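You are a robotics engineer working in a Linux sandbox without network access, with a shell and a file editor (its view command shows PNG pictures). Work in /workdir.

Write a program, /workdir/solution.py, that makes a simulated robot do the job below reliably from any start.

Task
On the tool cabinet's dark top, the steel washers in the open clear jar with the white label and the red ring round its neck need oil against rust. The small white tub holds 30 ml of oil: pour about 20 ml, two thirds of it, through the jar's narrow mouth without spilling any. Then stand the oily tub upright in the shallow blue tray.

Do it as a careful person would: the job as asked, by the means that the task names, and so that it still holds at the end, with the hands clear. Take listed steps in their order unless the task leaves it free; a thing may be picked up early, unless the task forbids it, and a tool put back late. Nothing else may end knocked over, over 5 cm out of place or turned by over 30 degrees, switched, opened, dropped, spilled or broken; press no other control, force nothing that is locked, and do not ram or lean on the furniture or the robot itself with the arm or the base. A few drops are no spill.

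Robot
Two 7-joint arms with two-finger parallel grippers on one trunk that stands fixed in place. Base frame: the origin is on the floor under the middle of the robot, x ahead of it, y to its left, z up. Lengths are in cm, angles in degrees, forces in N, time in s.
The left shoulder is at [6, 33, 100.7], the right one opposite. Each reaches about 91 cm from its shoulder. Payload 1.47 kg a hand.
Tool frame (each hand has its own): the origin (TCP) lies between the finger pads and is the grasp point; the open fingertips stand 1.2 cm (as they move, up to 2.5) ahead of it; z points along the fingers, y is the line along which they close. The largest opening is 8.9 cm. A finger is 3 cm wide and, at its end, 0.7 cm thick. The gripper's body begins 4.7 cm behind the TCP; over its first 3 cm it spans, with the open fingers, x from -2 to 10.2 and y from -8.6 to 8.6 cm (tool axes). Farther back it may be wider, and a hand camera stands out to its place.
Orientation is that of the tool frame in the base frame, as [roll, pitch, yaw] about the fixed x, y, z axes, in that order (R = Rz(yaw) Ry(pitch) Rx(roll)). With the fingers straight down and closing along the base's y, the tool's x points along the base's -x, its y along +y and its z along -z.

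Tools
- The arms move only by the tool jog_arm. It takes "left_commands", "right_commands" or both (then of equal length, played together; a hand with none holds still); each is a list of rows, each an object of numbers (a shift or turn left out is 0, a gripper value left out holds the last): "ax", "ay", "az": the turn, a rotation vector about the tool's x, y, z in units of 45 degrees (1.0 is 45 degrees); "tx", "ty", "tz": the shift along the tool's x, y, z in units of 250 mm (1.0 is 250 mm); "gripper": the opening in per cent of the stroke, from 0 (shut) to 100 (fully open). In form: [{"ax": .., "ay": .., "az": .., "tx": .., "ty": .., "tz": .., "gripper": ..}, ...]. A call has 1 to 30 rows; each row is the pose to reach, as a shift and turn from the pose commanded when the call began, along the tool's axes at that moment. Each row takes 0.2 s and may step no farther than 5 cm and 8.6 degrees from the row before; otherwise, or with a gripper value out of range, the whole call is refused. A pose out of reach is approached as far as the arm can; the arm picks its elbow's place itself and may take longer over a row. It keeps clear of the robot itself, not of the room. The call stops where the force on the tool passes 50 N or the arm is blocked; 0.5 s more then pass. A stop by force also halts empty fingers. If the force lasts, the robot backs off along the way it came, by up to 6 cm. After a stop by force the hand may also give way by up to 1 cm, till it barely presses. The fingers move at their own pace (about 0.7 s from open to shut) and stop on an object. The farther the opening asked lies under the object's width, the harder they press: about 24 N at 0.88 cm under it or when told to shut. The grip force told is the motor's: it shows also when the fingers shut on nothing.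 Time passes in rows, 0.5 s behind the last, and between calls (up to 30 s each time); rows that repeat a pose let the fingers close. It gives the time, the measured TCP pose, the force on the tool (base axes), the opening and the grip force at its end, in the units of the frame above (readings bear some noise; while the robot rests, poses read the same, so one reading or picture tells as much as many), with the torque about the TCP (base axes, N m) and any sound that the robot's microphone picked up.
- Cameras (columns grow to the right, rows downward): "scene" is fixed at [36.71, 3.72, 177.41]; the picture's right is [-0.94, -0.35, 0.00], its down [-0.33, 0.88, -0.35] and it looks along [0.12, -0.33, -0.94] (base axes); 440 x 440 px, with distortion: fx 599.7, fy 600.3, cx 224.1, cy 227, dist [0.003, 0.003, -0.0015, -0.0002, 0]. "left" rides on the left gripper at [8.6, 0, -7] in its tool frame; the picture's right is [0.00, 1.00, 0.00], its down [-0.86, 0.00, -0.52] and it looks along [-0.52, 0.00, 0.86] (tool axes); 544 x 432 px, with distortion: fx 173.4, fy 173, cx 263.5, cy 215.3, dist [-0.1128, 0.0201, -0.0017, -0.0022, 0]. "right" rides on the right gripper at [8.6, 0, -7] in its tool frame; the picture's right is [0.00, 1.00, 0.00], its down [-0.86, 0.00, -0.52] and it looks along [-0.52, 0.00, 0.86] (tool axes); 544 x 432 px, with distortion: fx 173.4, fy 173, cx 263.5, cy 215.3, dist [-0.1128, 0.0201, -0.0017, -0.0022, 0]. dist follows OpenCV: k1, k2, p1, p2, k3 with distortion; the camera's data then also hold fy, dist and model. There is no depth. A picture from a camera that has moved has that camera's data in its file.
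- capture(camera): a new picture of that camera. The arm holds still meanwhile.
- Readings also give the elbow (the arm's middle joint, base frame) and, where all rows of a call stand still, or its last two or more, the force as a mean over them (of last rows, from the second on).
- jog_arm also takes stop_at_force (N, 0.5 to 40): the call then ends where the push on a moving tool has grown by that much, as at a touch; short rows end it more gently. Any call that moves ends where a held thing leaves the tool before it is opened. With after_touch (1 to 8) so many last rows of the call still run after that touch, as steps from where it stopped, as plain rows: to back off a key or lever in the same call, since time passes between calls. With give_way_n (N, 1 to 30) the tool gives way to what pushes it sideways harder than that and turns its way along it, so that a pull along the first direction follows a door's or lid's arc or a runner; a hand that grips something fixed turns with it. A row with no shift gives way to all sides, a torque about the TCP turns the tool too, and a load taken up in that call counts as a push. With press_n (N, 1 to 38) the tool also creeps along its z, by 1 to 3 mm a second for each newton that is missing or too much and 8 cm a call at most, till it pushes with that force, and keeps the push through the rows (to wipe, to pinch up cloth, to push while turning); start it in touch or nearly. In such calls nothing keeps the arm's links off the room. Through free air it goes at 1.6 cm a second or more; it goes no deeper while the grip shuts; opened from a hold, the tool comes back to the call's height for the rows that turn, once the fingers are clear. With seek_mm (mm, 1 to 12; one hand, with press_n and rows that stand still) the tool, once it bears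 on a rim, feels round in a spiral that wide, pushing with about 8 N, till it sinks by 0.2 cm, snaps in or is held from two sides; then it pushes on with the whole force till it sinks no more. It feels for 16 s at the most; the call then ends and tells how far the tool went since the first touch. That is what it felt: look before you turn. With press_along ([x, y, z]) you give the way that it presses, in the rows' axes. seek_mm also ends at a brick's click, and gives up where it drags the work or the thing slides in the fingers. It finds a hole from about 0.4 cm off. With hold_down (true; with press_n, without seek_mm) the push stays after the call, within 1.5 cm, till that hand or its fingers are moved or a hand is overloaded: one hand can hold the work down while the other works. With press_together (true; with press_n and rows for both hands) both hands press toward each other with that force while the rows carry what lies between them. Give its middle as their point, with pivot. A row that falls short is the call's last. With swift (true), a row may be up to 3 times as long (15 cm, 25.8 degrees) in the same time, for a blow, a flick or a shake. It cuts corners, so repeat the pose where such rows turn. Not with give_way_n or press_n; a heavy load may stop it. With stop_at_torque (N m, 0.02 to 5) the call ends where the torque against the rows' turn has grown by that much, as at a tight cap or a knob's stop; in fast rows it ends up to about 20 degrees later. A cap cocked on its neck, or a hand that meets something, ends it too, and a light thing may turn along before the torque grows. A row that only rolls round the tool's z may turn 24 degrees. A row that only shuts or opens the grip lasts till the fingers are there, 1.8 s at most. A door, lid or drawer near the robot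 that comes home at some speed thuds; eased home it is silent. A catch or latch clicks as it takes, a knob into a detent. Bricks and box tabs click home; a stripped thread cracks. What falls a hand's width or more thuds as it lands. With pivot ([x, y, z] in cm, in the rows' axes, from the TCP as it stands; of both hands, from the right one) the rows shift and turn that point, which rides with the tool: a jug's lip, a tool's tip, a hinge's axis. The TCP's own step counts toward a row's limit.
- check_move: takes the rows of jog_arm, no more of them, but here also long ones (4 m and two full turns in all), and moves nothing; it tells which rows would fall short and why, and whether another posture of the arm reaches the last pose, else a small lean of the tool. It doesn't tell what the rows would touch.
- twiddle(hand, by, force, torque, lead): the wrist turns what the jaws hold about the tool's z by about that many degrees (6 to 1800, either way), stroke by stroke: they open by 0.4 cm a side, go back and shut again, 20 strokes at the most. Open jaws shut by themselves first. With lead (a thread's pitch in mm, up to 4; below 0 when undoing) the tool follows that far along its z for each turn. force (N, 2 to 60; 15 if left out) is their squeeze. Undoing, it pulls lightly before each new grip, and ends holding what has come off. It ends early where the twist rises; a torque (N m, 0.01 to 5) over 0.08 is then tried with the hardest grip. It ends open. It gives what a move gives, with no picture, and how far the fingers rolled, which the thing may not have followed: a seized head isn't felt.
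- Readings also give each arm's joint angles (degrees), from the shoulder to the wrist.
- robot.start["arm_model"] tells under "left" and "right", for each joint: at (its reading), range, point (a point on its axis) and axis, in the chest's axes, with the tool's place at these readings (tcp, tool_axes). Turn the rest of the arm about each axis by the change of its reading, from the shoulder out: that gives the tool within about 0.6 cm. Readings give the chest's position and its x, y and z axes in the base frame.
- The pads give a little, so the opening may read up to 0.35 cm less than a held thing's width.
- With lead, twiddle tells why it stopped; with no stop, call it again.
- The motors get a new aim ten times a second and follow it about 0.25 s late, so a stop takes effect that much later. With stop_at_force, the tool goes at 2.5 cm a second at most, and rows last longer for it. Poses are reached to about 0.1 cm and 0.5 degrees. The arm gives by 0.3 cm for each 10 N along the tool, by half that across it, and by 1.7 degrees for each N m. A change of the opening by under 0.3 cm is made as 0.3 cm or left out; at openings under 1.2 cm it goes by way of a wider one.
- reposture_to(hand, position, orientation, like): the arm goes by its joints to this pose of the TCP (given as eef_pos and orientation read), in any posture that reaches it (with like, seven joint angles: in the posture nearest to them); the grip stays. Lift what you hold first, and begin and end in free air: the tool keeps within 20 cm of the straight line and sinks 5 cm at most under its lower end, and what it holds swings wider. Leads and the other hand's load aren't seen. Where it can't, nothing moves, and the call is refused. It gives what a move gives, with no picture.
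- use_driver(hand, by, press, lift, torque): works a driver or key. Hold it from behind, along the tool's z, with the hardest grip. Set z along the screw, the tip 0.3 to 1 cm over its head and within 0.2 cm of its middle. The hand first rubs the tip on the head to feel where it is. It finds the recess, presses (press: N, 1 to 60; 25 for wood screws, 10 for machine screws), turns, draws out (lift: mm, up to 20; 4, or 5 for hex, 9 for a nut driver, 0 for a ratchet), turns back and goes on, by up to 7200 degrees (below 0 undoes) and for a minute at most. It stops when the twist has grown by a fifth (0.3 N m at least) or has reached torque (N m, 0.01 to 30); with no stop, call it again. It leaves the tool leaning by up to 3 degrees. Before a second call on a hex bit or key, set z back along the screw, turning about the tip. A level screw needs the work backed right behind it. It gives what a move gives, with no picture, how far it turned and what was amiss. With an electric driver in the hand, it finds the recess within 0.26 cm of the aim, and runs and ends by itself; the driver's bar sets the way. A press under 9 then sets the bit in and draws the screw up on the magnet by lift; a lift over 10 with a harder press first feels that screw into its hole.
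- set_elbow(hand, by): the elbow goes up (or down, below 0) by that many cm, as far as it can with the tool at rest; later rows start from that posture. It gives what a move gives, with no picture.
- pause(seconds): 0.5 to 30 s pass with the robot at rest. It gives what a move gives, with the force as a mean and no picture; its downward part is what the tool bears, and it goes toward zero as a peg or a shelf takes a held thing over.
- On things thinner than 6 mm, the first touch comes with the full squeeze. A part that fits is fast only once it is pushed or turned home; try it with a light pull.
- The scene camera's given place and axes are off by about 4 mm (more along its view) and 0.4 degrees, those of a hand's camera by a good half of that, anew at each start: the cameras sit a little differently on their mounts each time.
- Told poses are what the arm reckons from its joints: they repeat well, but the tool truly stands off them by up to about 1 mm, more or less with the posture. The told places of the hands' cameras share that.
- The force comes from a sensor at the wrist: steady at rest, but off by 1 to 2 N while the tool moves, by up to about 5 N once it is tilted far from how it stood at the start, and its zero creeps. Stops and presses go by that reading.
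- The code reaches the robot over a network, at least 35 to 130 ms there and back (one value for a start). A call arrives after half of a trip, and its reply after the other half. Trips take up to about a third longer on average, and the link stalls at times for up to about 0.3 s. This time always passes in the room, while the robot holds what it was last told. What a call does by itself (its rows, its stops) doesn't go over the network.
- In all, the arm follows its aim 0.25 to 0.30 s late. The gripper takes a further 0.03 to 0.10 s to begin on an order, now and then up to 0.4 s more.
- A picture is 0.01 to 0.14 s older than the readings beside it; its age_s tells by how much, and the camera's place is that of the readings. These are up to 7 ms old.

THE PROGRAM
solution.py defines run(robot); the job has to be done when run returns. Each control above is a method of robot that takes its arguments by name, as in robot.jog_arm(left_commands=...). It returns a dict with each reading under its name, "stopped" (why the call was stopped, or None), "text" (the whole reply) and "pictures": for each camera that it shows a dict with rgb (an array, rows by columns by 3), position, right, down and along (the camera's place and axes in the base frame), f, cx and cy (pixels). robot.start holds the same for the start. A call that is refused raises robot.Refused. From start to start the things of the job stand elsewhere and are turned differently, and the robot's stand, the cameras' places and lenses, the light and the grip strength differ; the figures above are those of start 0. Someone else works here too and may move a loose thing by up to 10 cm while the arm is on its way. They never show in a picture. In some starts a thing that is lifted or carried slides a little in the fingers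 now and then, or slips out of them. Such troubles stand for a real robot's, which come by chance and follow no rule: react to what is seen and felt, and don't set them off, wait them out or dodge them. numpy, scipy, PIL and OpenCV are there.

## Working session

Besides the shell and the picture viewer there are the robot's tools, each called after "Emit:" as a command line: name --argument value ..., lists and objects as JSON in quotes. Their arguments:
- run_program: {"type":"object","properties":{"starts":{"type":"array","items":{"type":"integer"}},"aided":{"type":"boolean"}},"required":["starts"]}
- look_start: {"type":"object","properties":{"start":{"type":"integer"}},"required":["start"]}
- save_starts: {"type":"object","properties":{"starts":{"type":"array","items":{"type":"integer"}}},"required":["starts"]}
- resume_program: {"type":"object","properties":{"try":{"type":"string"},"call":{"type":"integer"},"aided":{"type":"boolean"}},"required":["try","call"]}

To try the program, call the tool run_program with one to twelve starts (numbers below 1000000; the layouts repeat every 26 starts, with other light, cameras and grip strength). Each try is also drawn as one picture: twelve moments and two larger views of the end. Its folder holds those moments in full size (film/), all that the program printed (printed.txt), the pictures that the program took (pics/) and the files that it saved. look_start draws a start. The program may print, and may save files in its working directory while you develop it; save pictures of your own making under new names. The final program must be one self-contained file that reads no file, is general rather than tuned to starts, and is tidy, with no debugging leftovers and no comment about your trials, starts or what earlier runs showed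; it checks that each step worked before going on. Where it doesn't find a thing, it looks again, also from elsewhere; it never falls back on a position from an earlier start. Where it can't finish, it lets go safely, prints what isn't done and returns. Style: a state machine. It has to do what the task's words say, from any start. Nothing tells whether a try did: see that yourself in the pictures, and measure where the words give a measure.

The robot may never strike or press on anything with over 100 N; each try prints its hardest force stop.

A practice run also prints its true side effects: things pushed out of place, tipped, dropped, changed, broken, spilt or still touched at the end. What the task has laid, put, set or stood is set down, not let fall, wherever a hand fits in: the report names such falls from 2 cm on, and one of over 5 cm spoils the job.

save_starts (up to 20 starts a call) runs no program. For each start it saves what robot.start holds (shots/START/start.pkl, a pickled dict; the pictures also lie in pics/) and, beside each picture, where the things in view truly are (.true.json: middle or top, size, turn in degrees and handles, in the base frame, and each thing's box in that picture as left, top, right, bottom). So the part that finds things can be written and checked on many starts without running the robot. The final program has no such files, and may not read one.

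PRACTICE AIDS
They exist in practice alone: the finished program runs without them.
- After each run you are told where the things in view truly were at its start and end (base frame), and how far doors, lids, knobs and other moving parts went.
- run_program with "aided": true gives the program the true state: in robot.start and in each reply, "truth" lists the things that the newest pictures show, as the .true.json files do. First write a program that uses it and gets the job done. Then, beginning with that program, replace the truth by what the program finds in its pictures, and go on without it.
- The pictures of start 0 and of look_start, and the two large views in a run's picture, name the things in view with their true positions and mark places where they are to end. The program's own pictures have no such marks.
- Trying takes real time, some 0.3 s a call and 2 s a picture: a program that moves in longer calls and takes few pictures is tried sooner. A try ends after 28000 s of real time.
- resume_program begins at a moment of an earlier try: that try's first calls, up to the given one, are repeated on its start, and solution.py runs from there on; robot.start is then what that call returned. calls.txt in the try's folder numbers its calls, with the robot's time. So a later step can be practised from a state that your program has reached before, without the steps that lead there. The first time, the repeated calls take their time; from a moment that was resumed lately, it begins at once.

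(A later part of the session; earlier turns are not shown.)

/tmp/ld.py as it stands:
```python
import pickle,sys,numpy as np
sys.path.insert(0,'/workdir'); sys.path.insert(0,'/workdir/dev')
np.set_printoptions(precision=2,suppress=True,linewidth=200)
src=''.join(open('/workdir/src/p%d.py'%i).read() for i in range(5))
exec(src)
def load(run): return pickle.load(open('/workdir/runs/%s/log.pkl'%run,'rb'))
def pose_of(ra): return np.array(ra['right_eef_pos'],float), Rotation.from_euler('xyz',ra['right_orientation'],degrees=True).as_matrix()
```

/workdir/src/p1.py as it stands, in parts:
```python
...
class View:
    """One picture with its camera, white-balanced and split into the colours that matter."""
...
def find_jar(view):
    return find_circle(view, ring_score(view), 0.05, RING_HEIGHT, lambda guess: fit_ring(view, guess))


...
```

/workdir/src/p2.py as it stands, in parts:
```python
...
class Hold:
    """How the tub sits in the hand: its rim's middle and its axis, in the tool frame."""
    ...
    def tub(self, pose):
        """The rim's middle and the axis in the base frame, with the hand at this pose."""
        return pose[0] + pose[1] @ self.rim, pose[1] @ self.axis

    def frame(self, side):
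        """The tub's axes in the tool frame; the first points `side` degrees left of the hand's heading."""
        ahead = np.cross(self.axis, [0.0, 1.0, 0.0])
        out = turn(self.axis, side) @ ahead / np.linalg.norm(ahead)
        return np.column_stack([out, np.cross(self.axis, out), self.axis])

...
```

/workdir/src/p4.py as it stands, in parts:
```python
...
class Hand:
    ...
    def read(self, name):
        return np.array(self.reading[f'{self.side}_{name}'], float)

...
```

Emit:
run_program --starts '[63,66,67,68,69,70,71,72,73,74,75,79]' --aided true

```text
start 63: the program ran to its end; ended at 139 s after 93 calls; force stops 0; side effects: spilled 4 ml or g; spilled 4 ml, and the words allow no drop; something was spilt; picture: runs/025_start63/film.png
truly, at the start (base frame, cm): tub middle [61.1, -41.2, 87.2], turned 169.0 degrees; washer jar middle [52.5, -14.1, 89.6], turned -6.0 degrees; parts tray middle [69.6, -17.5, 85.9], turned 105.0 degrees; washer middle [52.0, -13.0, 85.5], turned -6.0 degrees; washer middle [51.8, -15.0, 85.5], turned -6.0 degrees; washer middle [53.6, -14.2, 85.5], turned -6.0 degrees
truly, at the end (base frame, cm): tub middle [69.6, -17.7, 87.6], turned 151.0 degrees; washer jar middle [52.5, -14.1, 89.6], turned -6.0 degrees; parts tray middle [69.6, -17.5, 85.9], turned 105.0 degrees; spray bottle trigger middle [79.9, -35.5, 107.5], turned to -0.0 degrees (shut 0.0, open 20.0); bench power supply plug middle [92.5, -12.0, 103.0], turned -90.0 degrees; jar lid middle [61.0, -3.0, 85.7], turned -90.0 degrees; supply amps knob middle [73.8, 3.9, 91.0], turned to -45.0 degrees (shut -45.0, open 45.0); bench power supply cord middle [89.8, -9.0, 89.4]; sponge middle [86.3, -27.1, 86.6]; spray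 bottle middle [81.1, -39.0, 98.5], turned -70.0 degrees; bench power supply middle [81.9, 7.0, 92.3], turned -90.0 degrees; supply volts knob middle [73.8, 10.1, 91.0], turned to -45.0 degrees (shut -45.0, open 45.0); top tool cabinet drawer middle [58.8, -15.0, 75.3], slid to 0.0 (shut 0.0, open 37.5); supply power switch middle [74.7, 11.8, 87.5], turned to -14.0 degrees (shut -14.0, open 14.0); second tool cabinet drawer middle [58.8, -15.0, 64.4], slid to 0.0 (shut 0.0, open 37.5)
truly, parts that move: spray bottle trigger turns from 0 (shut) to 20 (open) degrees: -0 at the start, -0 to -0 on the way, -0 at the end; top tool cabinet drawer slides from 0 (shut) to 375 (open) mm: 0 at the start, 0 to 0 on the way, 0 at the end; supply amps knob turns from -45 (shut) to 45 (open) degrees: -45 at the start, -45 to -45 on the way, -45 at the end; supply volts knob turns from -45 (shut) to 45 (open) degrees: -45 at the start, -45 to -45 on the way, -45 at the end; supply power switch turns from -14 (shut) to 14 (open) degrees: -14 at the start, -14 to -14 on the way, -14 at the end; second tool cabinet drawer slides from 0 (shut) to 375 (open) mm: 0 at the start, 0 to 0 on the way, 0 at the end; third tool cabinet drawer slides from 0 (shut) to 375 (open) mm: 0 at the start, 0 to 0 on the way, 0 at the end
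Done: about 15 ml of 25 ml are poured into the jar.
Done: the tub stands in the tray.
survey reach grasp lift recover reach grasp lift recover reach grasp lift search carry aim check_pour [63.5 deg: 24.7>9.7] search set_down verify

start 66: the program ran to its end; ended at 91 s after 54 calls; force stops 0; side effects: none; picture: runs/025_start66/film.png
truly, at the start (base frame, cm): tub middle [59.5, -37.5, 87.2], turned 27.0 degrees; washer jar middle [54.1, -5.8, 89.6], turned -88.0 degrees; parts tray middle [72.0, -7.1, 85.9], turned -78.0 degrees; washer middle [53.1, -5.3, 85.5], turned -88.0 degrees; washer middle [55.1, -5.2, 85.5], turned -88.0 degrees; washer middle [54.1, -6.9, 85.5], turned -88.0 degrees; jar lid middle [61.0, 2.0, 85.7], turned -90.0 degrees; supply amps knob middle [73.8, 8.9, 91.0], turned to -45.0 degrees (shut -45.0, open 45.0); supply volts knob middle [73.8, 15.1, 91.0], turned to -45.0 degrees (shut -45.0, open 45.0); spray bottle trigger middle [75.8, -27.4, 107.5], turned to -0.0 degrees (shut 0.0, open 20.0)
truly, at the end (base frame, cm): tub middle [71.9, -7.1, 87.6], turned 54.0 degrees; washer jar middle [54.1, -5.8, 89.6], turned -88.0 degrees; parts tray middle [72.0, -7.1, 85.9], turned -78.0 degrees; bench power supply plug middle [92.5, -7.0, 103.0], turned -90.0 degrees; spray bottle trigger middle [75.8, -27.4, 107.5], turned to -0.0 degrees (shut 0.0, open 20.0); supply amps knob middle [73.8, 8.9, 91.0], turned to -45.0 degrees (shut -45.0, open 45.0); jar lid middle [61.0, 2.0, 85.7], turned -90.0 degrees; bench power supply cord middle [89.8, -4.0, 89.4]; bench power supply middle [81.9, 12.0, 92.3], turned -90.0 degrees; sponge middle [84.0, -18.8, 86.6]; supply volts knob middle [73.8, 15.1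, 91.0], turned to -45.0 degrees (shut -45.0, open 45.0); spray bottle middle [77.0, -30.9, 98.5], turned -70.0 degrees; supply power switch middle [74.7, 16.8, 87.5], turned to -14.0 degrees (shut -14.0, open 14.0); top tool cabinet drawer middle [58.8, -10.0, 75.3], slid to 0.0 (shut 0.0, open 37.5); second tool cabinet drawer middle [58.8, -10.0, 64.4], slid to 0.0 (shut 0.0, open 37.5)
truly, parts that move: supply amps knob turns from -45 (shut) to 45 (open) degrees: -45 at the start, -45 to -45 on the way, -45 at the end; supply volts knob turns from -45 (shut) to 45 (open) degrees: -45 at the start, -45 to -45 on the way, -45 at the end; spray bottle trigger turns from 0 (shut) to 20 (open) degrees: -0 at the start, -0 to -0 on the way, -0 at the end; top tool cabinet drawer slides from 0 (shut) to 375 (open) mm: 0 at the start, 0 to 0 on the way, 0 at the end; supply power switch turns from -14 (shut) to 14 (open) degrees: -14 at the start, -14 to -14 on the way, -14 at the end; second tool cabinet drawer slides from 0 (shut) to 375 (open) mm: 0 at the start, 0 to 0 on the way, 0 at the end; third tool cabinet drawer slides from 0 (shut) to 375 (open) mm: 0 at the start, 0 to 0 on the way, 0 at the end
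Done: about 18 ml of 29 ml are poured into the jar.
Done: the tub stands in the tray.
survey reach grasp lift search carry aim check_pour [62.3 deg: 28.7>10.3] search set_down verify

start 67: the program ran to its end; ended at 185 s after 131 calls; force stops 0; side effects: none; picture: runs/025_start67/film.png
truly, at the start (base frame, cm): tub middle [55.8, -21.9, 87.2], turned 1.0 degrees; washer jar middle [59.6, 11.1, 89.6], turned 119.0 degrees; parts tray middle [78.1, -5.6, 85.9], turned -115.0 degrees; washer middle [59.0, 12.1, 85.5], turned 119.0 degrees
truly, at the end (base frame, cm): tub middle [78.9, -7.1, 87.6], turned 26.0 degrees; washer jar middle [59.6, 11.1, 89.6], turned 119.0 degrees; parts tray middle [78.1, -5.6, 85.9], turned -115.0 degrees; bench power supply plug middle [97.5, -7.0, 103.0], turned -90.0 degrees; supply amps knob middle [78.8, 8.9, 91.0], turned to -45.0 degrees (shut -45.0, open 45.0); bench power supply cord middle [94.8, -4.0, 89.4]; spray bottle trigger middle [84.3, -30.5, 107.5], turned to -0.0 degrees (shut 0.0, open 20.0); bench power supply middle [86.9, 12.0, 92.3], turned -90.0 degrees; jar lid middle [66.0, 2.0, 85.7], turned -90.0 degrees; supply volts knob middle [78.8, 15.1, 91.0], turned to -45.0 degrees (shut -45.0, open 45.0); sponge middle [92.6, -22.0, 86.6]; spray bottle middle [85.5, -34.0, 98.5], turned -70.0 degrees; supply power switch middle [79.7, 16.8, 87.5], turned to -14.0 degrees (shut -14.0, open 14.0); top tool cabinet drawer middle [63.8, -10.0, 75.3], slid to 0.0 (shut 0.0, open 37.5); second tool cabinet drawer middle [63.8, -10.0, 64.4], slid to 0.0 (shut 0.0, open 37.5)
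truly, parts that move: spray bottle trigger turns from 0 (shut) to 20 (open) degrees: -0 at the start, -0 to -0 on the way, -0 at the end; top tool cabinet drawer slides from 0 (shut) to 375 (open) mm: 0 at the start, 0 to 0 on the way, 0 at the end; supply amps knob turns from -45 (shut) to 45 (open) degrees: -45 at the start, -45 to -45 on the way, -45 at the end; supply volts knob turns from -45 (shut) to 45 (open) degrees: -45 at the start, -45 to -45 on the way, -45 at the end; supply power switch turns from -14 (shut) to 14 (open) degrees: -14 at the start, -14 to -14 on the way, -14 at the end; second tool cabinet drawer slides from 0 (shut) to 375 (open) mm: 0 at the start, 0 to 0 on the way, 0 at the end; third tool cabinet drawer slides from 0 (shut) to 375 (open) mm: 0 at the start, 0 to 0 on the way, 0 at the end; alcohol pot lid turns from 0 (shut) to 120 (open) degrees: -0 at the start, -0 to -0 on the way, -0 at the end
Done: about 20 ml of 29 ml are poured into the jar.
Done: the tub stands in the tray.
survey reach grasp reach grasp reach grasp reach grasp reach grasp lift search carry recover reach grasp lift search carry search carry aim check_pour [62.3 deg: 28.9>8.8] search set_down verify

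start 68: the program ran to its end; ended at 94 s after 56 calls; force stops 0; side effects: none; picture: runs/025_start68/film.png
truly, at the start (base frame, cm): tub middle [50.6, -21.4, 87.2], turned -81.0 degrees; washer jar middle [50.1, 9.6, 89.6], turned -35.0 degrees; parts tray middle [64.1, -16.0, 85.9], turned -90.0 degrees; washer middle [49.1, 9.1, 85.5], turned -35.0 degrees; washer middle [50.2, 10.7, 85.5], turned -35.0 degrees; washer middle [51.0, 8.9, 85.5], turned -35.0 degrees; spray bottle trigger middle [68.9, -30.5, 107.5], turned to -0.0 degrees (shut 0.0, open 20.0); jar lid middle [61.0, 2.0, 85.7], turned -90.0 degrees
truly, at the end (base frame, cm): tub middle [64.8, -16.6, 87.6], turned -53.0 degrees; washer jar middle [50.1, 9.6, 89.6], turned -35.0 degrees; parts tray middle [64.1, -16.0, 85.9], turned -90.0 degrees; spray bottle trigger middle [68.9, -30.5, 107.5], turned to -0.0 degrees (shut 0.0, open 20.0); spray bottle middle [70.1, -34.0, 98.5], turned -70.0 degrees; sponge middle [77.1, -22.0, 86.6]; jar lid middle [61.0, 2.0, 85.7], turned -90.0 degrees; bench power supply plug middle [92.5, -7.0, 103.0], turned -90.0 degrees; supply amps knob middle [73.8, 8.9, 91.0], turned to -45.0 degrees (shut -45.0, open 45.0); top tool cabinet drawer middle [58.8, -10.0, 75.3], slid to 0.0 (shut 0.0, open 37.5); bench power supply cord middle [89.8, -4.0, 89.4]; supply volts knob middle [73.8, 15.1, 91.0], turned to -45.0 degrees (shut -45.0, open 45.0); bench power supply middle [81.9, 12.0, 92.3], turned -90.0 degrees; supply power switch middle [74.7, 16.8, 87.5], turned to -14.0 degrees (shut -14.0, open 14.0); second tool cabinet drawer middle [58.8, -10.0, 64.4], slid to 0.0 (shut 0.0, open 37.5)
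truly, parts that move: spray bottle trigger turns from 0 (shut) to 20 (open) degrees: -0 at the start, -0 to -0 on the way, -0 at the end; top tool cabinet drawer slides from 0 (shut) to 375 (open) mm: 0 at the start, 0 to 0 on the way, 0 at the end; supply amps knob turns from -45 (shut) to 45 (open) degrees: -45 at the start, -45 to -45 on the way, -45 at the end; supply volts knob turns from -45 (shut) to 45 (open) degrees: -45 at the start, -45 to -45 on the way, -45 at the end; supply power switch turns from -14 (shut) to 14 (open) degrees: -14 at the start, -14 to -14 on the way, -14 at the end; second tool cabinet drawer slides from 0 (shut) to 375 (open) mm: 0 at the start, 0 to 0 on the way, 0 at the end; third tool cabinet drawer slides from 0 (shut) to 375 (open) mm: 0 at the start, 0 to 0 on the way, 0 at the end
Done: about 19 ml of 32 ml are poured into the jar.
Done: the tub stands in the tray.
survey reach grasp lift search carry aim check_pour [61.3 deg: 31.6>12.6] search set_down verify

start 69: the program ran to its end; ended at 99 s after 58 calls; force stops 0; side effects: none; picture: runs/025_start69/film.png
truly, at the start (base frame, cm): tub middle [57.9, -43.1, 87.2], turned 132.0 degrees; washer jar middle [52.6, -5.7, 89.6], turned -13.0 degrees; parts tray middle [77.3, -11.3, 85.9], turned -78.0 degrees; jar lid middle [61.0, -3.0, 85.7], turned -90.0 degrees; supply volts knob middle [73.8, 10.1, 91.0], turned to -45.0 degrees (shut -45.0, open 45.0); supply amps knob middle [73.8, 3.9, 91.0], turned to -45.0 degrees (shut -45.0, open 45.0)
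truly, at the end (base frame, cm): tub middle [76.7, -9.3, 87.6], turned -124.0 degrees; washer jar middle [52.6, -5.7, 89.6], turned -13.0 degrees; parts tray middle [77.3, -11.3, 85.9], turned -78.0 degrees; bench power supply plug middle [92.5, -12.0, 103.0], turned -90.0 degrees; supply amps knob middle [73.8, 3.9, 91.0], turned to -45.0 degrees (shut -45.0, open 45.0); bench power supply cord middle [89.8, -9.0, 89.4]; bench power supply middle [81.9, 7.0, 92.3], turned -90.0 degrees; supply volts knob middle [73.8, 10.1, 91.0], turned to -45.0 degrees (shut -45.0, open 45.0); jar lid middle [61.0, -3.0, 85.7], turned -90.0 degrees; sponge middle [80.4, -27.0, 86.6]; spray bottle trigger middle [72.2, -35.5, 107.5], turned to -0.0 degrees (shut 0.0, open 20.0); supply power switch middle [74.7, 11.8, 87.5], turned to -14.0 degrees (shut -14.0, open 14.0); spray bottle middle [73.4, -39.0, 98.5], turned -70.0 degrees; top tool cabinet drawer middle [58.8, -15.0, 75.3], slid to 0.0 (shut 0.0, open 37.5)
truly, parts that move: supply volts knob turns from -45 (shut) to 45 (open) degrees: -45 at the start, -45 to -45 on the way, -45 at the end; supply amps knob turns from -45 (shut) to 45 (open) degrees: -45 at the start, -45 to -45 on the way, -45 at the end; spray bottle trigger turns from 0 (shut) to 20 (open) degrees: -0 at the start, -0 to -0 on the way, -0 at the end; top tool cabinet drawer slides from 0 (shut) to 375 (open) mm: 0 at the start, 0 to 0 on the way, 0 at the end; supply power switch turns from -14 (shut) to 14 (open) degrees: -14 at the start, -14 to -14 on the way, -14 at the end; second tool cabinet drawer slides from 0 (shut) to 375 (open) mm: 0 at the start, 0 to 0 on the way, 0 at the end; third tool cabinet drawer slides from 0 (shut) to 375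 (open) mm: 0 at the start, 0 to 0 on the way, 0 at the end
Done: about 19 ml of 30 ml are poured into the jar.
Done: the tub stands in the tray.
survey reach grasp lift search carry aim check_pour [61.8 deg: 29.9>10.5] search set_down verify

start 70: the program ran to its end; ended at 92 s after 54 calls; force stops 0; side effects: none; picture: runs/025_start70/film.png
truly, at the start (base frame, cm): tub middle [63.7, -23.0, 87.2], turned -77.0 degrees; washer jar middle [61.8, -9.3, 89.6], turned 168.0 degrees; parts tray middle [86.4, -8.2, 85.9], turned -16.0 degrees
truly, at the end (base frame, cm): tub middle [84.7, -7.4, 87.6], turned -42.0 degrees; washer jar middle [61.8, -9.3, 89.6], turned 168.0 degrees; parts tray middle [86.4, -8.2, 85.9], turned -16.0 degrees; bench power supply plug middle [102.5, -7.0, 103.0], turned -90.0 degrees; supply amps knob middle [83.8, 8.9, 91.0], turned to -45.0 degrees (shut -45.0, open 45.0); bench power supply cord middle [99.8, -4.0, 89.4]; bench power supply middle [91.9, 12.0, 92.3], turned -90.0 degrees; jar lid middle [71.0, 2.0, 85.7], turned -90.0 degrees; spray bottle trigger middle [85.7, -33.3, 107.5], turned to -0.0 degrees (shut 0.0, open 20.0); supply volts knob middle [83.8, 15.1, 91.0], turned to -45.0 degrees (shut -45.0, open 45.0); sponge middle [94.0, -24.9, 86.6]; supply power switch middle [84.7, 16.8, 87.5], turned to -14.0 degrees (shut -14.0, open 14.0); spray bottle middle [87.0, -36.7, 98.5], turned -70.0 degrees; top tool cabinet drawer middle [68.8, -10.0, 75.3], slid to 0.0 (shut 0.0, open 37.5); second tool cabinet drawer middle [68.8, -10.0, 64.4], slid to 0.0 (shut 0.0, open 37.5)
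truly, parts that move: spray bottle trigger turns from 0 (shut) to 20 (open) degrees: -0 at the start, -0 to -0 on the way, -0 at the end; top tool cabinet drawer slides from 0 (shut) to 375 (open) mm: 0 at the start, 0 to 0 on the way, 0 at the end; supply amps knob turns from -45 (shut) to 45 (open) degrees: -45 at the start, -45 to -45 on the way, -45 at the end; supply volts knob turns from -45 (shut) to 45 (open) degrees: -45 at the start, -45 to -45 on the way, -45 at the end; second tool cabinet drawer slides from 0 (shut) to 375 (open) mm: 0 at the start, 0 to 0 on the way, 0 at the end; third tool cabinet drawer slides from 0 (shut) to 375 (open) mm: 0 at the start, 0 to 0 on the way, 0 at the end; supply power switch turns from -14 (shut) to 14 (open) degrees: -14 at the start, -14 to -14 on the way, -14 at the end
Done: about 20 ml of 29 ml are poured into the jar.
Done: the tub stands in the tray.
survey reach grasp lift search carry aim check_pour [62.4 deg: 28.8>8.6] search set_down verify

start 71: the program ran to its end; ended at 94 s after 54 calls; force stops 0; side effects: none; picture: runs/025_start71/film.png
truly, at the start (base frame, cm): tub middle [59.9, -29.5, 87.2], turned -151.0 degrees; washer jar middle [58.1, -5.6, 89.6], turned 81.0 degrees; parts tray middle [71.7, -11.7, 85.9], turned -90.0 degrees
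truly, at the end (base frame, cm): tub middle [71.5, -11.9, 87.6], turned -107.0 degrees; washer jar middle [58.1, -5.6, 89.6], turned 81.0 degrees; parts tray middle [71.7, -11.7, 85.9], turned -90.0 degrees; spray bottle trigger middle [73.9, -30.5, 107.5], turned to -0.0 degrees (shut 0.0, open 20.0); sponge middle [82.1, -22.0, 86.6]; jar lid middle [66.0, 2.0, 85.7], turned -90.0 degrees; spray bottle middle [75.1, -34.0, 98.5], turned -70.0 degrees; bench power supply plug middle [97.5, -7.0, 103.0], turned -90.0 degrees; supply amps knob middle [78.8, 8.9, 91.0], turned to -45.0 degrees (shut -45.0, open 45.0); bench power supply cord middle [94.8, -4.0, 89.4]; top tool cabinet drawer middle [63.8, -10.0, 75.3], slid to 0.0 (shut 0.0, open 37.5); bench power supply middle [86.9, 12.0, 92.3], turned -90.0 degrees; supply volts knob middle [78.8, 15.1, 91.0], turned to -45.0 degrees (shut -45.0, open 45.0); supply power switch middle [79.7, 16.8, 87.5], turned to -14.0 degrees (shut -14.0, open 14.0); second tool cabinet drawer middle [63.8, -10.0, 64.4], slid to 0.0 (shut 0.0, open 37.5)
truly, parts that move: spray bottle trigger turns from 0 (shut) to 20 (open) degrees: -0 at the start, -0 to -0 on the way, -0 at the end; top tool cabinet drawer slides from 0 (shut) to 375 (open) mm: 0 at the start, 0 to 0 on the way, 0 at the end; supply amps knob turns from -45 (shut) to 45 (open) degrees: -45 at the start, -45 to -45 on the way, -45 at the end; supply volts knob turns from -45 (shut) to 45 (open) degrees: -45 at the start, -45 to -45 on the way, -45 at the end; supply power switch turns from -14 (shut) to 14 (open) degrees: -14 at the start, -14 to -14 on the way, -14 at the end; second tool cabinet drawer slides from 0 (shut) to 375 (open) mm: 0 at the start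, 0 to 0 on the way, 0 at the end; third tool cabinet drawer slides from 0 (shut) to 375 (open) mm: 0 at the start, 0 to 0 on the way, 0 at the end
Done: about 19 ml of 29 ml are poured into the jar.
Done: the tub stands in the tray.
survey reach grasp lift search carry aim check_pour [61.9 deg: 28.9>9.4] search set_down verify

start 72: the program ran to its end; ended at 93 s after 55 calls; force stops 0; side effects: none; picture: runs/025_start72/film.png
truly, at the start (base frame, cm): tub middle [61.1, -39.7, 87.2], turned -47.0 degrees; washer jar middle [57.1, -19.8, 89.6], turned -112.0 degrees; parts tray middle [69.1, -21.0, 85.9], turned -90.0 degrees; jar lid middle [66.0, -3.0, 85.7], turned -90.0 degrees; washer middle [56.4, -18.9, 85.5], turned -112.0 degrees; washer middle [58.2, -19.6, 85.5], turned -112.0 degrees; washer middle [56.7, -20.9, 85.5], turned -112.0 degrees
truly, at the end (base frame, cm): tub middle [70.0, -23.3, 87.6], turned 25.0 degrees; washer jar middle [57.1, -19.8, 89.6], turned -112.0 degrees; parts tray middle [69.1, -21.0, 85.9], turned -90.0 degrees; spray bottle trigger middle [73.9, -35.5, 107.5], turned to -0.0 degrees (shut 0.0, open 20.0); spray bottle middle [75.1, -39.0, 98.5], turned -70.0 degrees; sponge middle [82.1, -27.0, 86.6]; jar lid middle [66.0, -3.0, 85.7], turned -90.0 degrees; bench power supply plug middle [97.5, -12.0, 103.0], turned -90.0 degrees; supply amps knob middle [78.8, 3.9, 91.0], turned to -45.0 degrees (shut -45.0, open 45.0); top tool cabinet drawer middle [63.8, -15.0, 75.3], slid to 0.0 (shut 0.0, open 37.5); bench power supply cord middle [94.8, -9.0, 89.4]; bench power supply middle [86.9, 7.0, 92.3], turned -90.0 degrees; supply volts knob middle [78.8, 10.1, 91.0], turned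 to -45.0 degrees (shut -45.0, open 45.0); supply power switch middle [79.7, 11.8, 87.5], turned to -14.0 degrees (shut -14.0, open 14.0); second tool cabinet drawer middle [63.8, -15.0, 64.4], slid to 0.0 (shut 0.0, open 37.5)
truly, parts that move: spray bottle trigger turns from 0 (shut) to 20 (open) degrees: -0 at the start, -0 to -0 on the way, -0 at the end; top tool cabinet drawer slides from 0 (shut) to 375 (open) mm: 0 at the start, 0 to 0 on the way, 0 at the end; supply amps knob turns from -45 (shut) to 45 (open) degrees: -45 at the start, -45 to -45 on the way, -45 at the end; supply volts knob turns from -45 (shut) to 45 (open) degrees: -45 at the start, -45 to -45 on the way, -45 at the end; supply power switch turns from -14 (shut) to 14 (open) degrees: -14 at the start, -14 to -14 on the way, -14 at the end; second tool cabinet drawer slides from 0 (shut) to 375 (open) mm: 0 at the start, 0 to 0 on the way, 0 at the end; third tool cabinet drawer slides from 0 (shut) to 375 (open) mm: 0 at the start, 0 to 0 on the way, 0 at the end
Done: about 20 ml of 29 ml are poured into the jar.
Done: the tub stands in the tray.
survey reach grasp lift search carry aim check_pour [62.5 deg: 28.9>8.9] search set_down verify

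start 73: the program ran to its end; ended at 93 s after 54 calls; force stops 0; side effects: none; picture: runs/025_start73/film.png
truly, at the start (base frame, cm): tub middle [56.5, -13.1, 87.2], turned -88.0 degrees; washer jar middle [57.0, 2.1, 89.6], turned -162.0 degrees; parts tray middle [63.4, -31.0, 85.9], turned 167.0 degrees
truly, at the end (base frame, cm): tub middle [63.0, -31.2, 87.6], turned -30.0 degrees; washer jar middle [57.0, 2.1, 89.6], turned -162.0 degrees; parts tray middle [63.4, -31.0, 85.9], turned 167.0 degrees; spray bottle trigger middle [85.3, -35.5, 107.5], turned to -0.0 degrees (shut 0.0, open 20.0); spray bottle middle [86.5, -39.0, 98.5], turned -70.0 degrees; jar lid middle [66.0, -3.0, 85.7], turned -90.0 degrees; top tool cabinet drawer middle [63.8, -15.0, 75.3], slid to 0.0 (shut 0.0, open 37.5); sponge middle [93.7, -27.0, 86.7]; bench power supply plug middle [97.5, -12.0, 103.0], turned -90.0 degrees; supply amps knob middle [78.8, 3.9, 91.0], turned to -45.0 degrees (shut -45.0, open 45.0); bench power supply cord middle [94.8, -9.0, 89.4]; second tool cabinet drawer middle [63.8, -15.0, 64.4], slid to 0.0 (shut 0.0, open 37.5)
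truly, parts that move: top tool cabinet drawer slides from 0 (shut) to 375 (open) mm: 0 at the start, 0 to 0 on the way, 0 at the end; supply amps knob turns from -45 (shut) to 45 (open) degrees: -45 at the start, -45 to -45 on the way, -45 at the end; spray bottle trigger turns from 0 (shut) to 20 (open) degrees: -0 at the start, -0 to -0 on the way, -0 at the end; supply volts knob turns from -45 (shut) to 45 (open) degrees: -45 at the start, -45 to -45 on the way, -45 at the end; supply power switch turns from -14 (shut) to 14 (open) degrees: -14 at the start, -14 to -14 on the way, -14 at the end; second tool cabinet drawer slides from 0 (shut) to 375 (open) mm: 0 at the start, 0 to 0 on the way, 0 at the end; third tool cabinet drawer slides from 0 (shut) to 375 (open) mm: 0 at the start, 0 to 0 on the way, 0 at the end
Done: about 19 ml of 30 ml are poured into the jar.
Done: the tub stands in the tray.
survey reach grasp lift search carry aim check_pour [61.8 deg: 29.9>10.9] search set_down verify

start 74: the program ran to its end; ended at 90 s after 54 calls; force stops 0; side effects: none; picture: runs/025_start74/film.png
truly, at the start (base frame, cm): tub middle [59.1, -36.5, 87.2], turned -149.0 degrees; washer jar middle [51.3, 11.6, 89.6], turned 56.0 degrees; parts tray middle [62.2, -10.1, 85.9], turned -171.0 degrees; spray bottle trigger middle [68.6, -30.5, 107.5], turned to -0.0 degrees (shut 0.0, open 20.0); washer middle [50.2, 11.7, 85.5], turned 56.0 degrees; washer middle [52.0, 12.5, 85.5], turned 56.0 degrees
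truly, at the end (base frame, cm): tub middle [62.4, -10.0, 87.6], turned -131.0 degrees; washer jar middle [51.3, 11.6, 89.6], turned 56.0 degrees; parts tray middle [62.2, -10.1, 85.9], turned -171.0 degrees; spray bottle trigger middle [68.6, -30.5, 107.5], turned to -0.0 degrees (shut 0.0, open 20.0); jar lid middle [61.0, 2.0, 85.7], turned -90.0 degrees; supply amps knob middle [73.8, 8.9, 91.0], turned to -45.0 degrees (shut -45.0, open 45.0); sponge middle [76.8, -22.0, 86.6]; spray bottle middle [69.8, -34.0, 98.5], turned -70.0 degrees; bench power supply plug middle [92.5, -7.0, 103.0], turned -90.0 degrees; top tool cabinet drawer middle [58.8, -10.0, 75.3], slid to 0.0 (shut 0.0, open 37.5); supply volts knob middle [73.8, 15.1, 91.0], turned to -45.0 degrees (shut -45.0, open 45.0); bench power supply cord middle [89.8, -4.0, 89.4]; bench power supply middle [81.9, 12.0, 92.3], turned -90.0 degrees; supply power switch middle [74.7, 16.8, 87.5], turned to -14.0 degrees (shut -14.0, open 14.0); second tool cabinet drawer middle [58.8, -10.0, 64.4], slid to 0.0 (shut 0.0, open 37.5)
truly, parts that move: spray bottle trigger turns from 0 (shut) to 20 (open) degrees: -0 at the start, -0 to -0 on the way, -0 at the end; top tool cabinet drawer slides from 0 (shut) to 375 (open) mm: 0 at the start, 0 to 0 on the way, 0 at the end; supply amps knob turns from -45 (shut) to 45 (open) degrees: -45 at the start, -45 to -45 on the way, -45 at the end; supply volts knob turns from -45 (shut) to 45 (open) degrees: -45 at the start, -45 to -45 on the way, -45 at the end; supply power switch turns from -14 (shut) to 14 (open) degrees: -14 at the start, -14 to -14 on the way, -14 at the end; second tool cabinet drawer slides from 0 (shut) to 375 (open) mm: 0 at the start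, 0 to 0 on the way, 0 at the end; third tool cabinet drawer slides from 0 (shut) to 375 (open) mm: 0 at the start, 0 to 0 on the way, 0 at the end; alcohol pot lid turns from 0 (shut) to 120 (open) degrees: -0 at the start, -0 to -0 on the way, -0 at the end
Done: about 21 ml of 30 ml are poured into the jar.
Done: the tub stands in the tray.
survey reach grasp lift search carry aim check_pour [61.9 deg: 30.5>9.2] search set_down verify

start 75: the program ran to its end; ended at 91 s after 54 calls; force stops 0; side effects: none; picture: runs/025_start75/film.png
truly, at the start (base frame, cm): tub middle [59.5, -33.4, 87.2], turned 128.0 degrees; washer jar middle [61.2, -20.8, 89.6], turned 81.0 degrees; parts tray middle [73.2, -13.7, 85.9], turned 85.0 degrees; spray bottle trigger middle [77.0, -30.5, 107.5], turned to -0.0 degrees (shut 0.0, open 20.0)
truly, at the end (base frame, cm): tub middle [73.3, -13.4, 87.6], turned 100.0 degrees; washer jar middle [61.2, -20.8, 89.6], turned 81.0 degrees; parts tray middle [73.2, -13.7, 85.9], turned 84.0 degrees; spray bottle trigger middle [77.0, -30.5, 107.5], turned to -0.0 degrees (shut 0.0, open 20.0); spray bottle middle [78.2, -34.0, 98.5], turned -70.0 degrees; sponge middle [85.2, -22.0, 86.6]; bench power supply plug middle [97.5, -7.0, 103.0], turned -90.0 degrees; jar lid middle [66.0, 2.0, 85.7], turned -90.0 degrees; supply amps knob middle [78.8, 8.9, 91.0], turned to -45.0 degrees (shut -45.0, open 45.0); bench power supply cord middle [94.8, -4.0, 89.4]; top tool cabinet drawer middle [63.8, -10.0, 75.3], slid to 0.0 (shut 0.0, open 37.5); bench power supply middle [86.9, 12.0, 92.3], turned -90.0 degrees; supply volts knob middle [78.8, 15.1, 91.0], turned to -45.0 degrees (shut -45.0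, open 45.0); supply power switch middle [79.7, 16.8, 87.5], turned to -14.0 degrees (shut -14.0, open 14.0); second tool cabinet drawer middle [63.8, -10.0, 64.4], slid to 0.0 (shut 0.0, open 37.5)
truly, parts that move: spray bottle trigger turns from 0 (shut) to 20 (open) degrees: -0 at the start, -0 to -0 on the way, -0 at the end; top tool cabinet drawer slides from 0 (shut) to 375 (open) mm: 0 at the start, 0 to 0 on the way, 0 at the end; supply amps knob turns from -45 (shut) to 45 (open) degrees: -45 at the start, -45 to -45 on the way, -45 at the end; supply volts knob turns from -45 (shut) to 45 (open) degrees: -45 at the start, -45 to -45 on the way, -45 at the end; supply power switch turns from -14 (shut) to 14 (open) degrees: -14 at the start, -14 to -14 on the way, -14 at the end; second tool cabinet drawer slides from 0 (shut) to 375 (open) mm: 0 at the start, 0 to 0 on the way, 0 at the end; third tool cabinet drawer slides from 0 (shut) to 375 (open) mm: 0 at the start, 0 to 0 on the way, 0 at the end
Done: about 19 ml of 29 ml are poured into the jar.
Done: the tub stands in the tray.
survey reach grasp lift search carry aim check_pour [62.3 deg: 29.2>10.0] search set_down verify

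start 79: the program ran to its end; ended at 93 s after 54 calls; force stops 0; side effects: none; picture: runs/025_start79/film.png
truly, at the start (base frame, cm): tub middle [62.9, -37.1, 87.2], turned 133.0 degrees; washer jar middle [55.8, -9.3, 89.6], turned -77.0 degrees; parts tray middle [69.1, -21.0, 85.9], turned -90.0 degrees; washer middle [54.7, -9.0, 85.5], turned -77.0 degrees; washer middle [56.6, -8.5, 85.5], turned -77.0 degrees
truly, at the end (base frame, cm): tub middle [69.6, -21.1, 87.6], turned 152.0 degrees; washer jar middle [55.8, -9.3, 89.6], turned -77.0 degrees; parts tray middle [69.1, -21.0, 85.9], turned -90.0 degrees; spray bottle trigger middle [73.9, -35.5, 107.5], turned to -0.0 degrees (shut 0.0, open 20.0); spray bottle middle [75.1, -39.0, 98.5], turned -70.0 degrees; sponge middle [82.1, -27.0, 86.6]; jar lid middle [66.0, -3.0, 85.7], turned -90.0 degrees; bench power supply plug middle [97.5, -12.0, 103.0], turned -90.0 degrees; supply amps knob middle [78.8, 3.9, 91.0], turned to -45.0 degrees (shut -45.0, open 45.0); top tool cabinet drawer middle [63.8, -15.0, 75.3], slid to 0.0 (shut 0.0, open 37.5); bench power supply cord middle [94.8, -9.0, 89.4]; supply volts knob middle [78.8, 10.1, 91.0], turned to -45.0 degrees (shut -45.0, open 45.0); bench power supply middle [86.9, 7.0, 92.3], turned -90.0 degrees; supply power switch middle [79.7, 11.8, 87.5], turned to -14.0 degrees (shut -14.0, open 14.0); second tool cabinet drawer middle [63.8, -15.0, 64.4], slid to 0.0 (shut 0.0, open 37.5)
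truly, parts that move: spray bottle trigger turns from 0 (shut) to 20 (open) degrees: -0 at the start, -0 to -0 on the way, -0 at the end; top tool cabinet drawer slides from 0 (shut) to 375 (open) mm: 0 at the start, 0 to 0 on the way, 0 at the end; supply amps knob turns from -45 (shut) to 45 (open) degrees: -45 at the start, -45 to -45 on the way, -45 at the end; supply volts knob turns from -45 (shut) to 45 (open) degrees: -45 at the start, -45 to -45 on the way, -45 at the end; supply power switch turns from -14 (shut) to 14 (open) degrees: -14 at the start, -14 to -14 on the way, -14 at the end; second tool cabinet drawer slides from 0 (shut) to 375 (open) mm: 0 at the start, 0 to 0 on the way, 0 at the end; third tool cabinet drawer slides from 0 (shut) to 375 (open) mm: 0 at the start, 0 to 0 on the way, 0 at the end
Done: about 19 ml of 30 ml are poured into the jar.
Done: the tub stands in the tray.
survey reach grasp lift search carry aim check_pour [61.9 deg: 29.9>11.0] search set_down verify
```

```bash
cd /workdir; cat > /tmp/s2.py <<'E'
exec(open('/tmp/ld.py').read())
for r in sys.argv[1:]:
    print(r)
    for e in load(r):
        if e['cam']=='right' and e['truth'] and e['tag']!='survey':
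            T={x['name']:x for x in e['truth']}
            if 'tub' not in T: continue
            t=T['tub']; p=pose_of(e['ra']); rim,ax=Hold().tub(p); F=p[1]@Hold().frame(0)
            d=F.T@(np.array(t['centre'])-(rim-2.25*ax)); v=View(e['pic']); j=find_jar(v)
            print('  %-10s t %.0f'%(e['tag'],e['ra']['time_s']),np.array(t['centre']),'rel',d,'tilt',t['tilt'],'gap',e['ra']['right_finger_gap'],'tub',e['tub'][:2],'jar',e['jar'][:2],None if j is None else j[:2],str(e['ra']['stopped'])[:40])
E
python /tmp/s2.py 025_start63 025_start67; ls runs/025_start63; sed -n 12,48p runs/025_start63/calls.txt | cut -c1-200
```

```text
025_start63
  reach      t 20 [ 61.1 -41.2  87.2] rel [  0.6   -0.55 -12.01] tilt 0 gap 8.4 tub [ 61.   -40.53] jar [ 52.56 -13.83] None None
  grasp      t 25 [ 61.1 -41.2  87.2] rel [-0.05 -0.35 -4.03] tilt 0 gap 8.4 tub [ 61.33 -40.92] jar [ 52.98 -13.73] None None
  grasp      t 28 [ 61.1 -41.2  87.2] rel [ 0.02 -0.29 -0.03] tilt 0 gap 8.4 tub [ 61.29 -40.97] jar [ 52.98 -13.73] None None
  lift       t 33 [ 62.4 -41.2  87.2] rel [ 0.95  0.6  -6.97] tilt 0 gap 5.6 tub [ 61.28 -40.99] jar [ 52.98 -13.73] None None
  recover    t 36 [ 62.4 -41.2  87.2] rel [  0.96   0.64 -12.03] tilt 0 gap 8.09 tub [ 61.28 -40.99] jar [ 52.98 -13.73] None None
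  reach      t 39 [ 62.4 -41.2  87.2] rel [  0.    -0.35 -12.03] tilt 0 gap 8.4 tub [ 62.6  -40.94] jar [ 52.98 -13.73] None None
  grasp      t 44 [ 62.4 -41.2  87.2] rel [ 0.01 -0.33 -4.11] tilt 0 gap 8.4 tub [ 62.59 -40.93] jar [ 52.98 -13.73] None None
  grasp      t 47 [ 62.4 -41.2  87.2] rel [-0.01 -0.23 -0.06] tilt 0 gap 8.4 tub [ 62.55 -40.96] jar [ 52.98 -13.73] None None
  lift       t 52 [ 67.8 -38.8  87.2] rel [  2.66   5.02 -10.21] tilt 0 gap 5.6 tub [ 62.57 -41.  ] jar [ 52.98 -13.73] None None
  recover    t 54 [ 67.8 -38.8  87.2] rel [  2.72   5.01 -12.05] tilt 0 gap 8.09 tub [ 62.57 -41.  ] jar [ 52.98 -13.73] None None
  reach      t 57 [ 67.8 -38.8  87.2] rel [ -0.04  -0.32 -12.08] tilt 0 gap 8.4 tub [ 67.92 -38.6 ] jar [ 52.98 -13.73] None None
  grasp      t 62 [ 67.8 -38.8  87.2] rel [ 0.05 -0.32 -3.96] tilt 0 gap 8.4 tub [ 68.07 -38.51] jar [ 52.98 -13.73] None None
  grasp      t 65 [ 67.8 -38.8  87.2] rel [-0.11 -0.37 -0.1 ] tilt 0 gap 8.4 tub [ 68.02 -38.55] jar [ 52.98 -13.73] None None
  lift       t 71 [ 68.1 -38.5  99.1] rel [-0.05  0.06 -0.09] tilt 0 gap 6.89 tub [ 68.   -38.56] jar [ 52.98 -13.73] None None
  search     t 71 [ 68.1 -38.5  99.1] rel [-0.05  0.06 -0.09] tilt 0 gap 6.89 tub [ 68.   -38.56] jar [ 52.98 -13.73] None None
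  carry      t 79 [47.  -7.8 99.6] rel [-0.09  0.06 -0.21] tilt 2 gap 6.64 tub [ 68.   -38.56] jar [ 52.99 -13.73] [ 52.49 -13.65] None
  aim        t 89 [ 49.3 -10.6  99. ] rel [-0.18  0.04 -0.16] tilt 31 gap 6.64 tub [ 68.   -38.56] jar [ 52.49 -13.65] [ 52.71 -13.79] None
  aim        t 92 [ 49.6 -11.   99. ] rel [-0.18 -0.04 -0.1 ] tilt 32 gap 6.64 tub [ 68.   -38.56] jar [ 52.71 -13.79] [ 52.69 -13.8 ] None
  check_pour t 110 [ 49.4 -11.1  99. ] rel [-0.13 -0.22 -0.02] tilt 31 gap 6.61 tub [ 68.   -38.56] jar [ 52.69 -13.8 ] [ 52.69 -13.83] None
  search     t 116 [46.9 -7.9 99.8] rel [-0.13 -0.17 -0.04] tilt 6 gap 6.61 tub [ 68.   -38.56] jar [ 52.69 -13.8 ] [ 52.47 -13.63] None
  set_down   t 122 [ 68.9 -17.3 100.3] rel [-0.41 -0.32  0.43] tilt 13 gap 6.47 tub [ 68.   -38.56] jar [ 52.47 -13.63] None None
  set_down   t 126 [ 69.6 -17.4  92.1] rel [-0.44 -0.33  0.39] tilt 13 gap 6.47 tub [ 68.   -38.56] jar [ 52.47 -13.63] None None
  verify     t 138 [ 69.6 -17.7  87.6] rel [ -0.08  -0.72 -11.65] tilt 0 gap 8.09 tub [ 68.   -38.56] jar [ 52.47 -13.63] None None
025_start67
  reach      t 18 [ 55.8 -21.9  87.2] rel [  0.01  -0.29 -12.08] tilt 0 gap 8.4 tub [ 55.79 -21.56] jar [59.63 11.54] [59.5  11.47] None
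  grasp      t 23 [ 55.8 -21.9  87.2] rel [ 0.11 -0.33 -4.  ] tilt 0 gap 8.4 tub [ 55.67 -21.6 ] jar [59.5  11.47] None None
  grasp      t 26 [ 55.8 -21.9  87.2] rel [  0.13  -0.37 -12.06] tilt 0 gap 8.4 tub [ 55.68 -21.65] jar [60.36  9.92] [59.51 11.47] None
  reach      t 28 [ 55.8 -21.9  87.2] rel [  0.05  -0.23 -12.07] tilt 0 gap 8.4 tub [ 55.68 -21.59] jar [59.51 11.47] [59.5  11.49] None
  grasp      t 33 [ 55.8 -21.9  87.2] rel [ 0.05 -0.31 -4.03] tilt 0 gap 8.4 tub [ 55.66 -21.64] jar [59.5  11.49] None None
  grasp      t 36 [ 55.8 -21.9  87.2] rel [ -0.06  -0.45 -12.09] tilt 0 gap 8.4 tub [ 55.65 -21.68] jar [60.36  9.91] [59.5  11.48] None
  reach      t 38 [ 55.8 -21.9  87.2] rel [  0.21  -0.31 -12.07] tilt 0 gap 8.4 tub [ 55.67 -21.62] jar [59.5  11.48] [59.5  11.48] None
  grasp      t 43 [ 55.8 -21.9  87.2] rel [-0.05 -0.19 -3.99] tilt 0 gap 8.4 tub [ 55.67 -21.62] jar [59.5  11.48] None None
  grasp      t 46 [ 55.8 -21.9  87.2] rel [ -0.05  -0.25 -12.12] tilt 0 gap 8.4 tub [ 55.67 -21.63] jar [60.36  9.92] [59.5 11.5] None
  reach      t 48 [ 55.8 -21.9  87.2] rel [  0.02  -0.36 -12.07] tilt 0 gap 8.4 tub [ 55.69 -21.6 ] jar [59.5 11.5] [59.5  11.47] None
  grasp      t 53 [ 55.8 -21.9  87.2] rel [ 0.1  -0.22 -4.02] tilt 0 gap 8.4 tub [ 55.67 -21.61] jar [59.5  11.47] None None
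  grasp      t 56 [ 55.8 -21.9  87.2] rel [  0.2   -0.23 -12.06] tilt 0 gap 8.4 tub [ 55.66 -21.66] jar [60.36  9.92] [59.5  11.44] None
  reach      t 59 [ 55.8 -21.9  87.2] rel [  0.13  -0.22 -12.02] tilt 0 gap 8.4 tub [ 55.69 -21.62] jar [59.5  11.44] None None
  reach      t 62 [ 55.8 -21.9  87.2] rel [  0.09  -0.37 -12.14] tilt 0 gap 8.4 tub [ 55.8  -21.57] jar [60.36  9.91] None None
  grasp      t 66 [ 55.8 -21.9  87.2] rel [ 0.04 -0.3  -3.99] tilt 0 gap 8.4 tub [ 55.8  -21.57] jar [60.36  9.91] None None
  grasp      t 69 [ 55.8 -21.9  87.2] rel [-0.01 -0.27 -0.04] tilt 0 gap 8.4 tub [ 55.78 -21.62] jar [60.36  9.91] None None
  lift       t 75 [ 55.9 -21.6  99.2] rel [ 0.06  0.01 -0.03] tilt 0 gap 6.88 tub [ 55.76 -21.61] jar [60.36  9.91] None None
  search     t 75 [ 55.9 -21.6  99.2] rel [ 0.06  0.01 -0.03] tilt 0 gap 6.88 tub [ 55.76 -21.61] jar [60.36  9.91] None None
  carry      t 84 [67.9  5.3 99. ] rel [ 0.05 -0.    0.  ] tilt 0 gap 6.88 tub [ 55.76 -21.61] jar [60.36  9.91] [59.21 11.03] None
  recover    t 103 [ 56.  -21.9  87.2] rel [  0.09   0.01 -12.07] tilt 0 gap 8.04 tub [ 55.76 -21.61] jar [59.21 11.03] None None
  reach      t 106 [ 56.  -21.9  87.2] rel [  0.08  -0.28 -12.09] tilt 0 gap 8.36 tub [ 56.07 -21.53] jar [60.36  9.91] None None
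  grasp      t 110 [ 56.  -21.9  87.2] rel [ 0.08 -0.34 -4.01] tilt 0 gap 8.36 tub [ 56.07 -21.56] jar [60.36  9.91] None None
  grasp      t 113 [ 56.  -21.9  87.2] rel [ 0.11 -0.37 -0.04] tilt 0 gap 8.36 tub [ 56.06 -21.57] jar [60.36  9.91] None None
  lift       t 119 [ 56.2 -21.6  99.2] rel [ 0.17 -0.01 -0.06] tilt 0 gap 6.84 tub [ 56.05 -21.57] jar [60.36  9.91] None None
  search     t 119 [ 56.2 -21.6  99.2] rel [ 0.17 -0.01 -0.06] tilt 0 gap 6.84 tub [ 56.05 -21.57] jar [60.36  9.91] None None
  carry      t 127 [67.9  5.1 98.9] rel [ 0.16 -0.07 -0.04] tilt 1 gap 6.84 tub [ 56.05 -21.57] jar [60.36  9.91] [59.22 11.16] None
  search     t 128 [67.9  5.1 99.3] rel [ 0.16 -0.04 -0.04] tilt 1 gap 6.84 tub [ 56.05 -21.57] jar [59.22 11.16] [59.24 11.16] None
  carry      t 133 [66.8  6.8 99. ] rel [ 0.09  0.01 -0.01] tilt 0 gap 6.84 tub [ 56.05 -21.57] jar [59.24 11.16] [59.23 11.02] None
  aim        t 141 [63.3  8.9 98.3] rel [ 0.17  0.01 -0.03] tilt 33 gap 6.84 tub [ 56.05 -21.57] jar [59.23 11.02] [59.35 10.76] None
  check_pour t 158 [63.5  8.8 98.5] rel [ 0.11 -0.06 -0.03] tilt 33 gap 6.84 tub [ 56.05 -21.57] jar [59.35 10.76] [59.33 10.75] None
  search     t 163 [67.   6.5 99.1] rel [ 0.17  0.02 -0.04] tilt 2 gap 6.84 tub [ 56.05 -21.57] jar [59.35 10.76] [59.24 11.02] None
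  set_down   t 169 [79.  -7.2 99.1] rel [ 0.19 -0.03 -0.08] tilt 2 gap 6.84 tub [ 56.05 -21.57] jar [59.24 11.02] None None
  set_down   t 174 [78.9 -7.2 90.9] rel [ 0.14 -0.02 -0.02] tilt 2 gap 6.84 tub [ 56.05 -21.57] jar [59.24 11.02] None None
  verify     t 183 [78.9 -7.1 87.6] rel [  0.01   0.21 -11.71] tilt 0 gap 8.08 tub [ 56.05 -21.57] jar [59.24 11.02] None None
calls.txt
film
film.png
log.pkl
pics
printed.txt
solution.py
12 17.5 s jog_arm
13 20.1 s jog_arm
14 20.2 s capture
15 20.4 s capture
16 24.8 s jog_arm
17 24.9 s capture
18 25.1 s capture
19 27.8 s jog_arm
20 27.9 s capture
21 29.4 s jog_arm
22 31.3 s jog_arm
23 32.9 s pause
24 32.9 s capture
25 34.0 s jog_arm
26 35.9 s jog_arm
27 35.9 s capture
28 36.1 s capture
29 37.9 s jog_arm
30 38.9 s jog_arm
31 39.0 s capture
32 39.1 s capture
33 43.6 s jog_arm
34 43.7 s capture
35 43.8 s capture
36 46.6 s jog_arm
37 46.7 s capture
38 48.2 s jog_arm
39 50.6 s jog_arm
40 52.1 s pause
41 52.2 s capture
42 53.3 s jog_arm
43 54.4 s jog_arm
44 54.4 s capture
45 54.6 s capture
46 55.8 s jog_arm
47 57.0 s jog_arm
48 57.1 s capture
```

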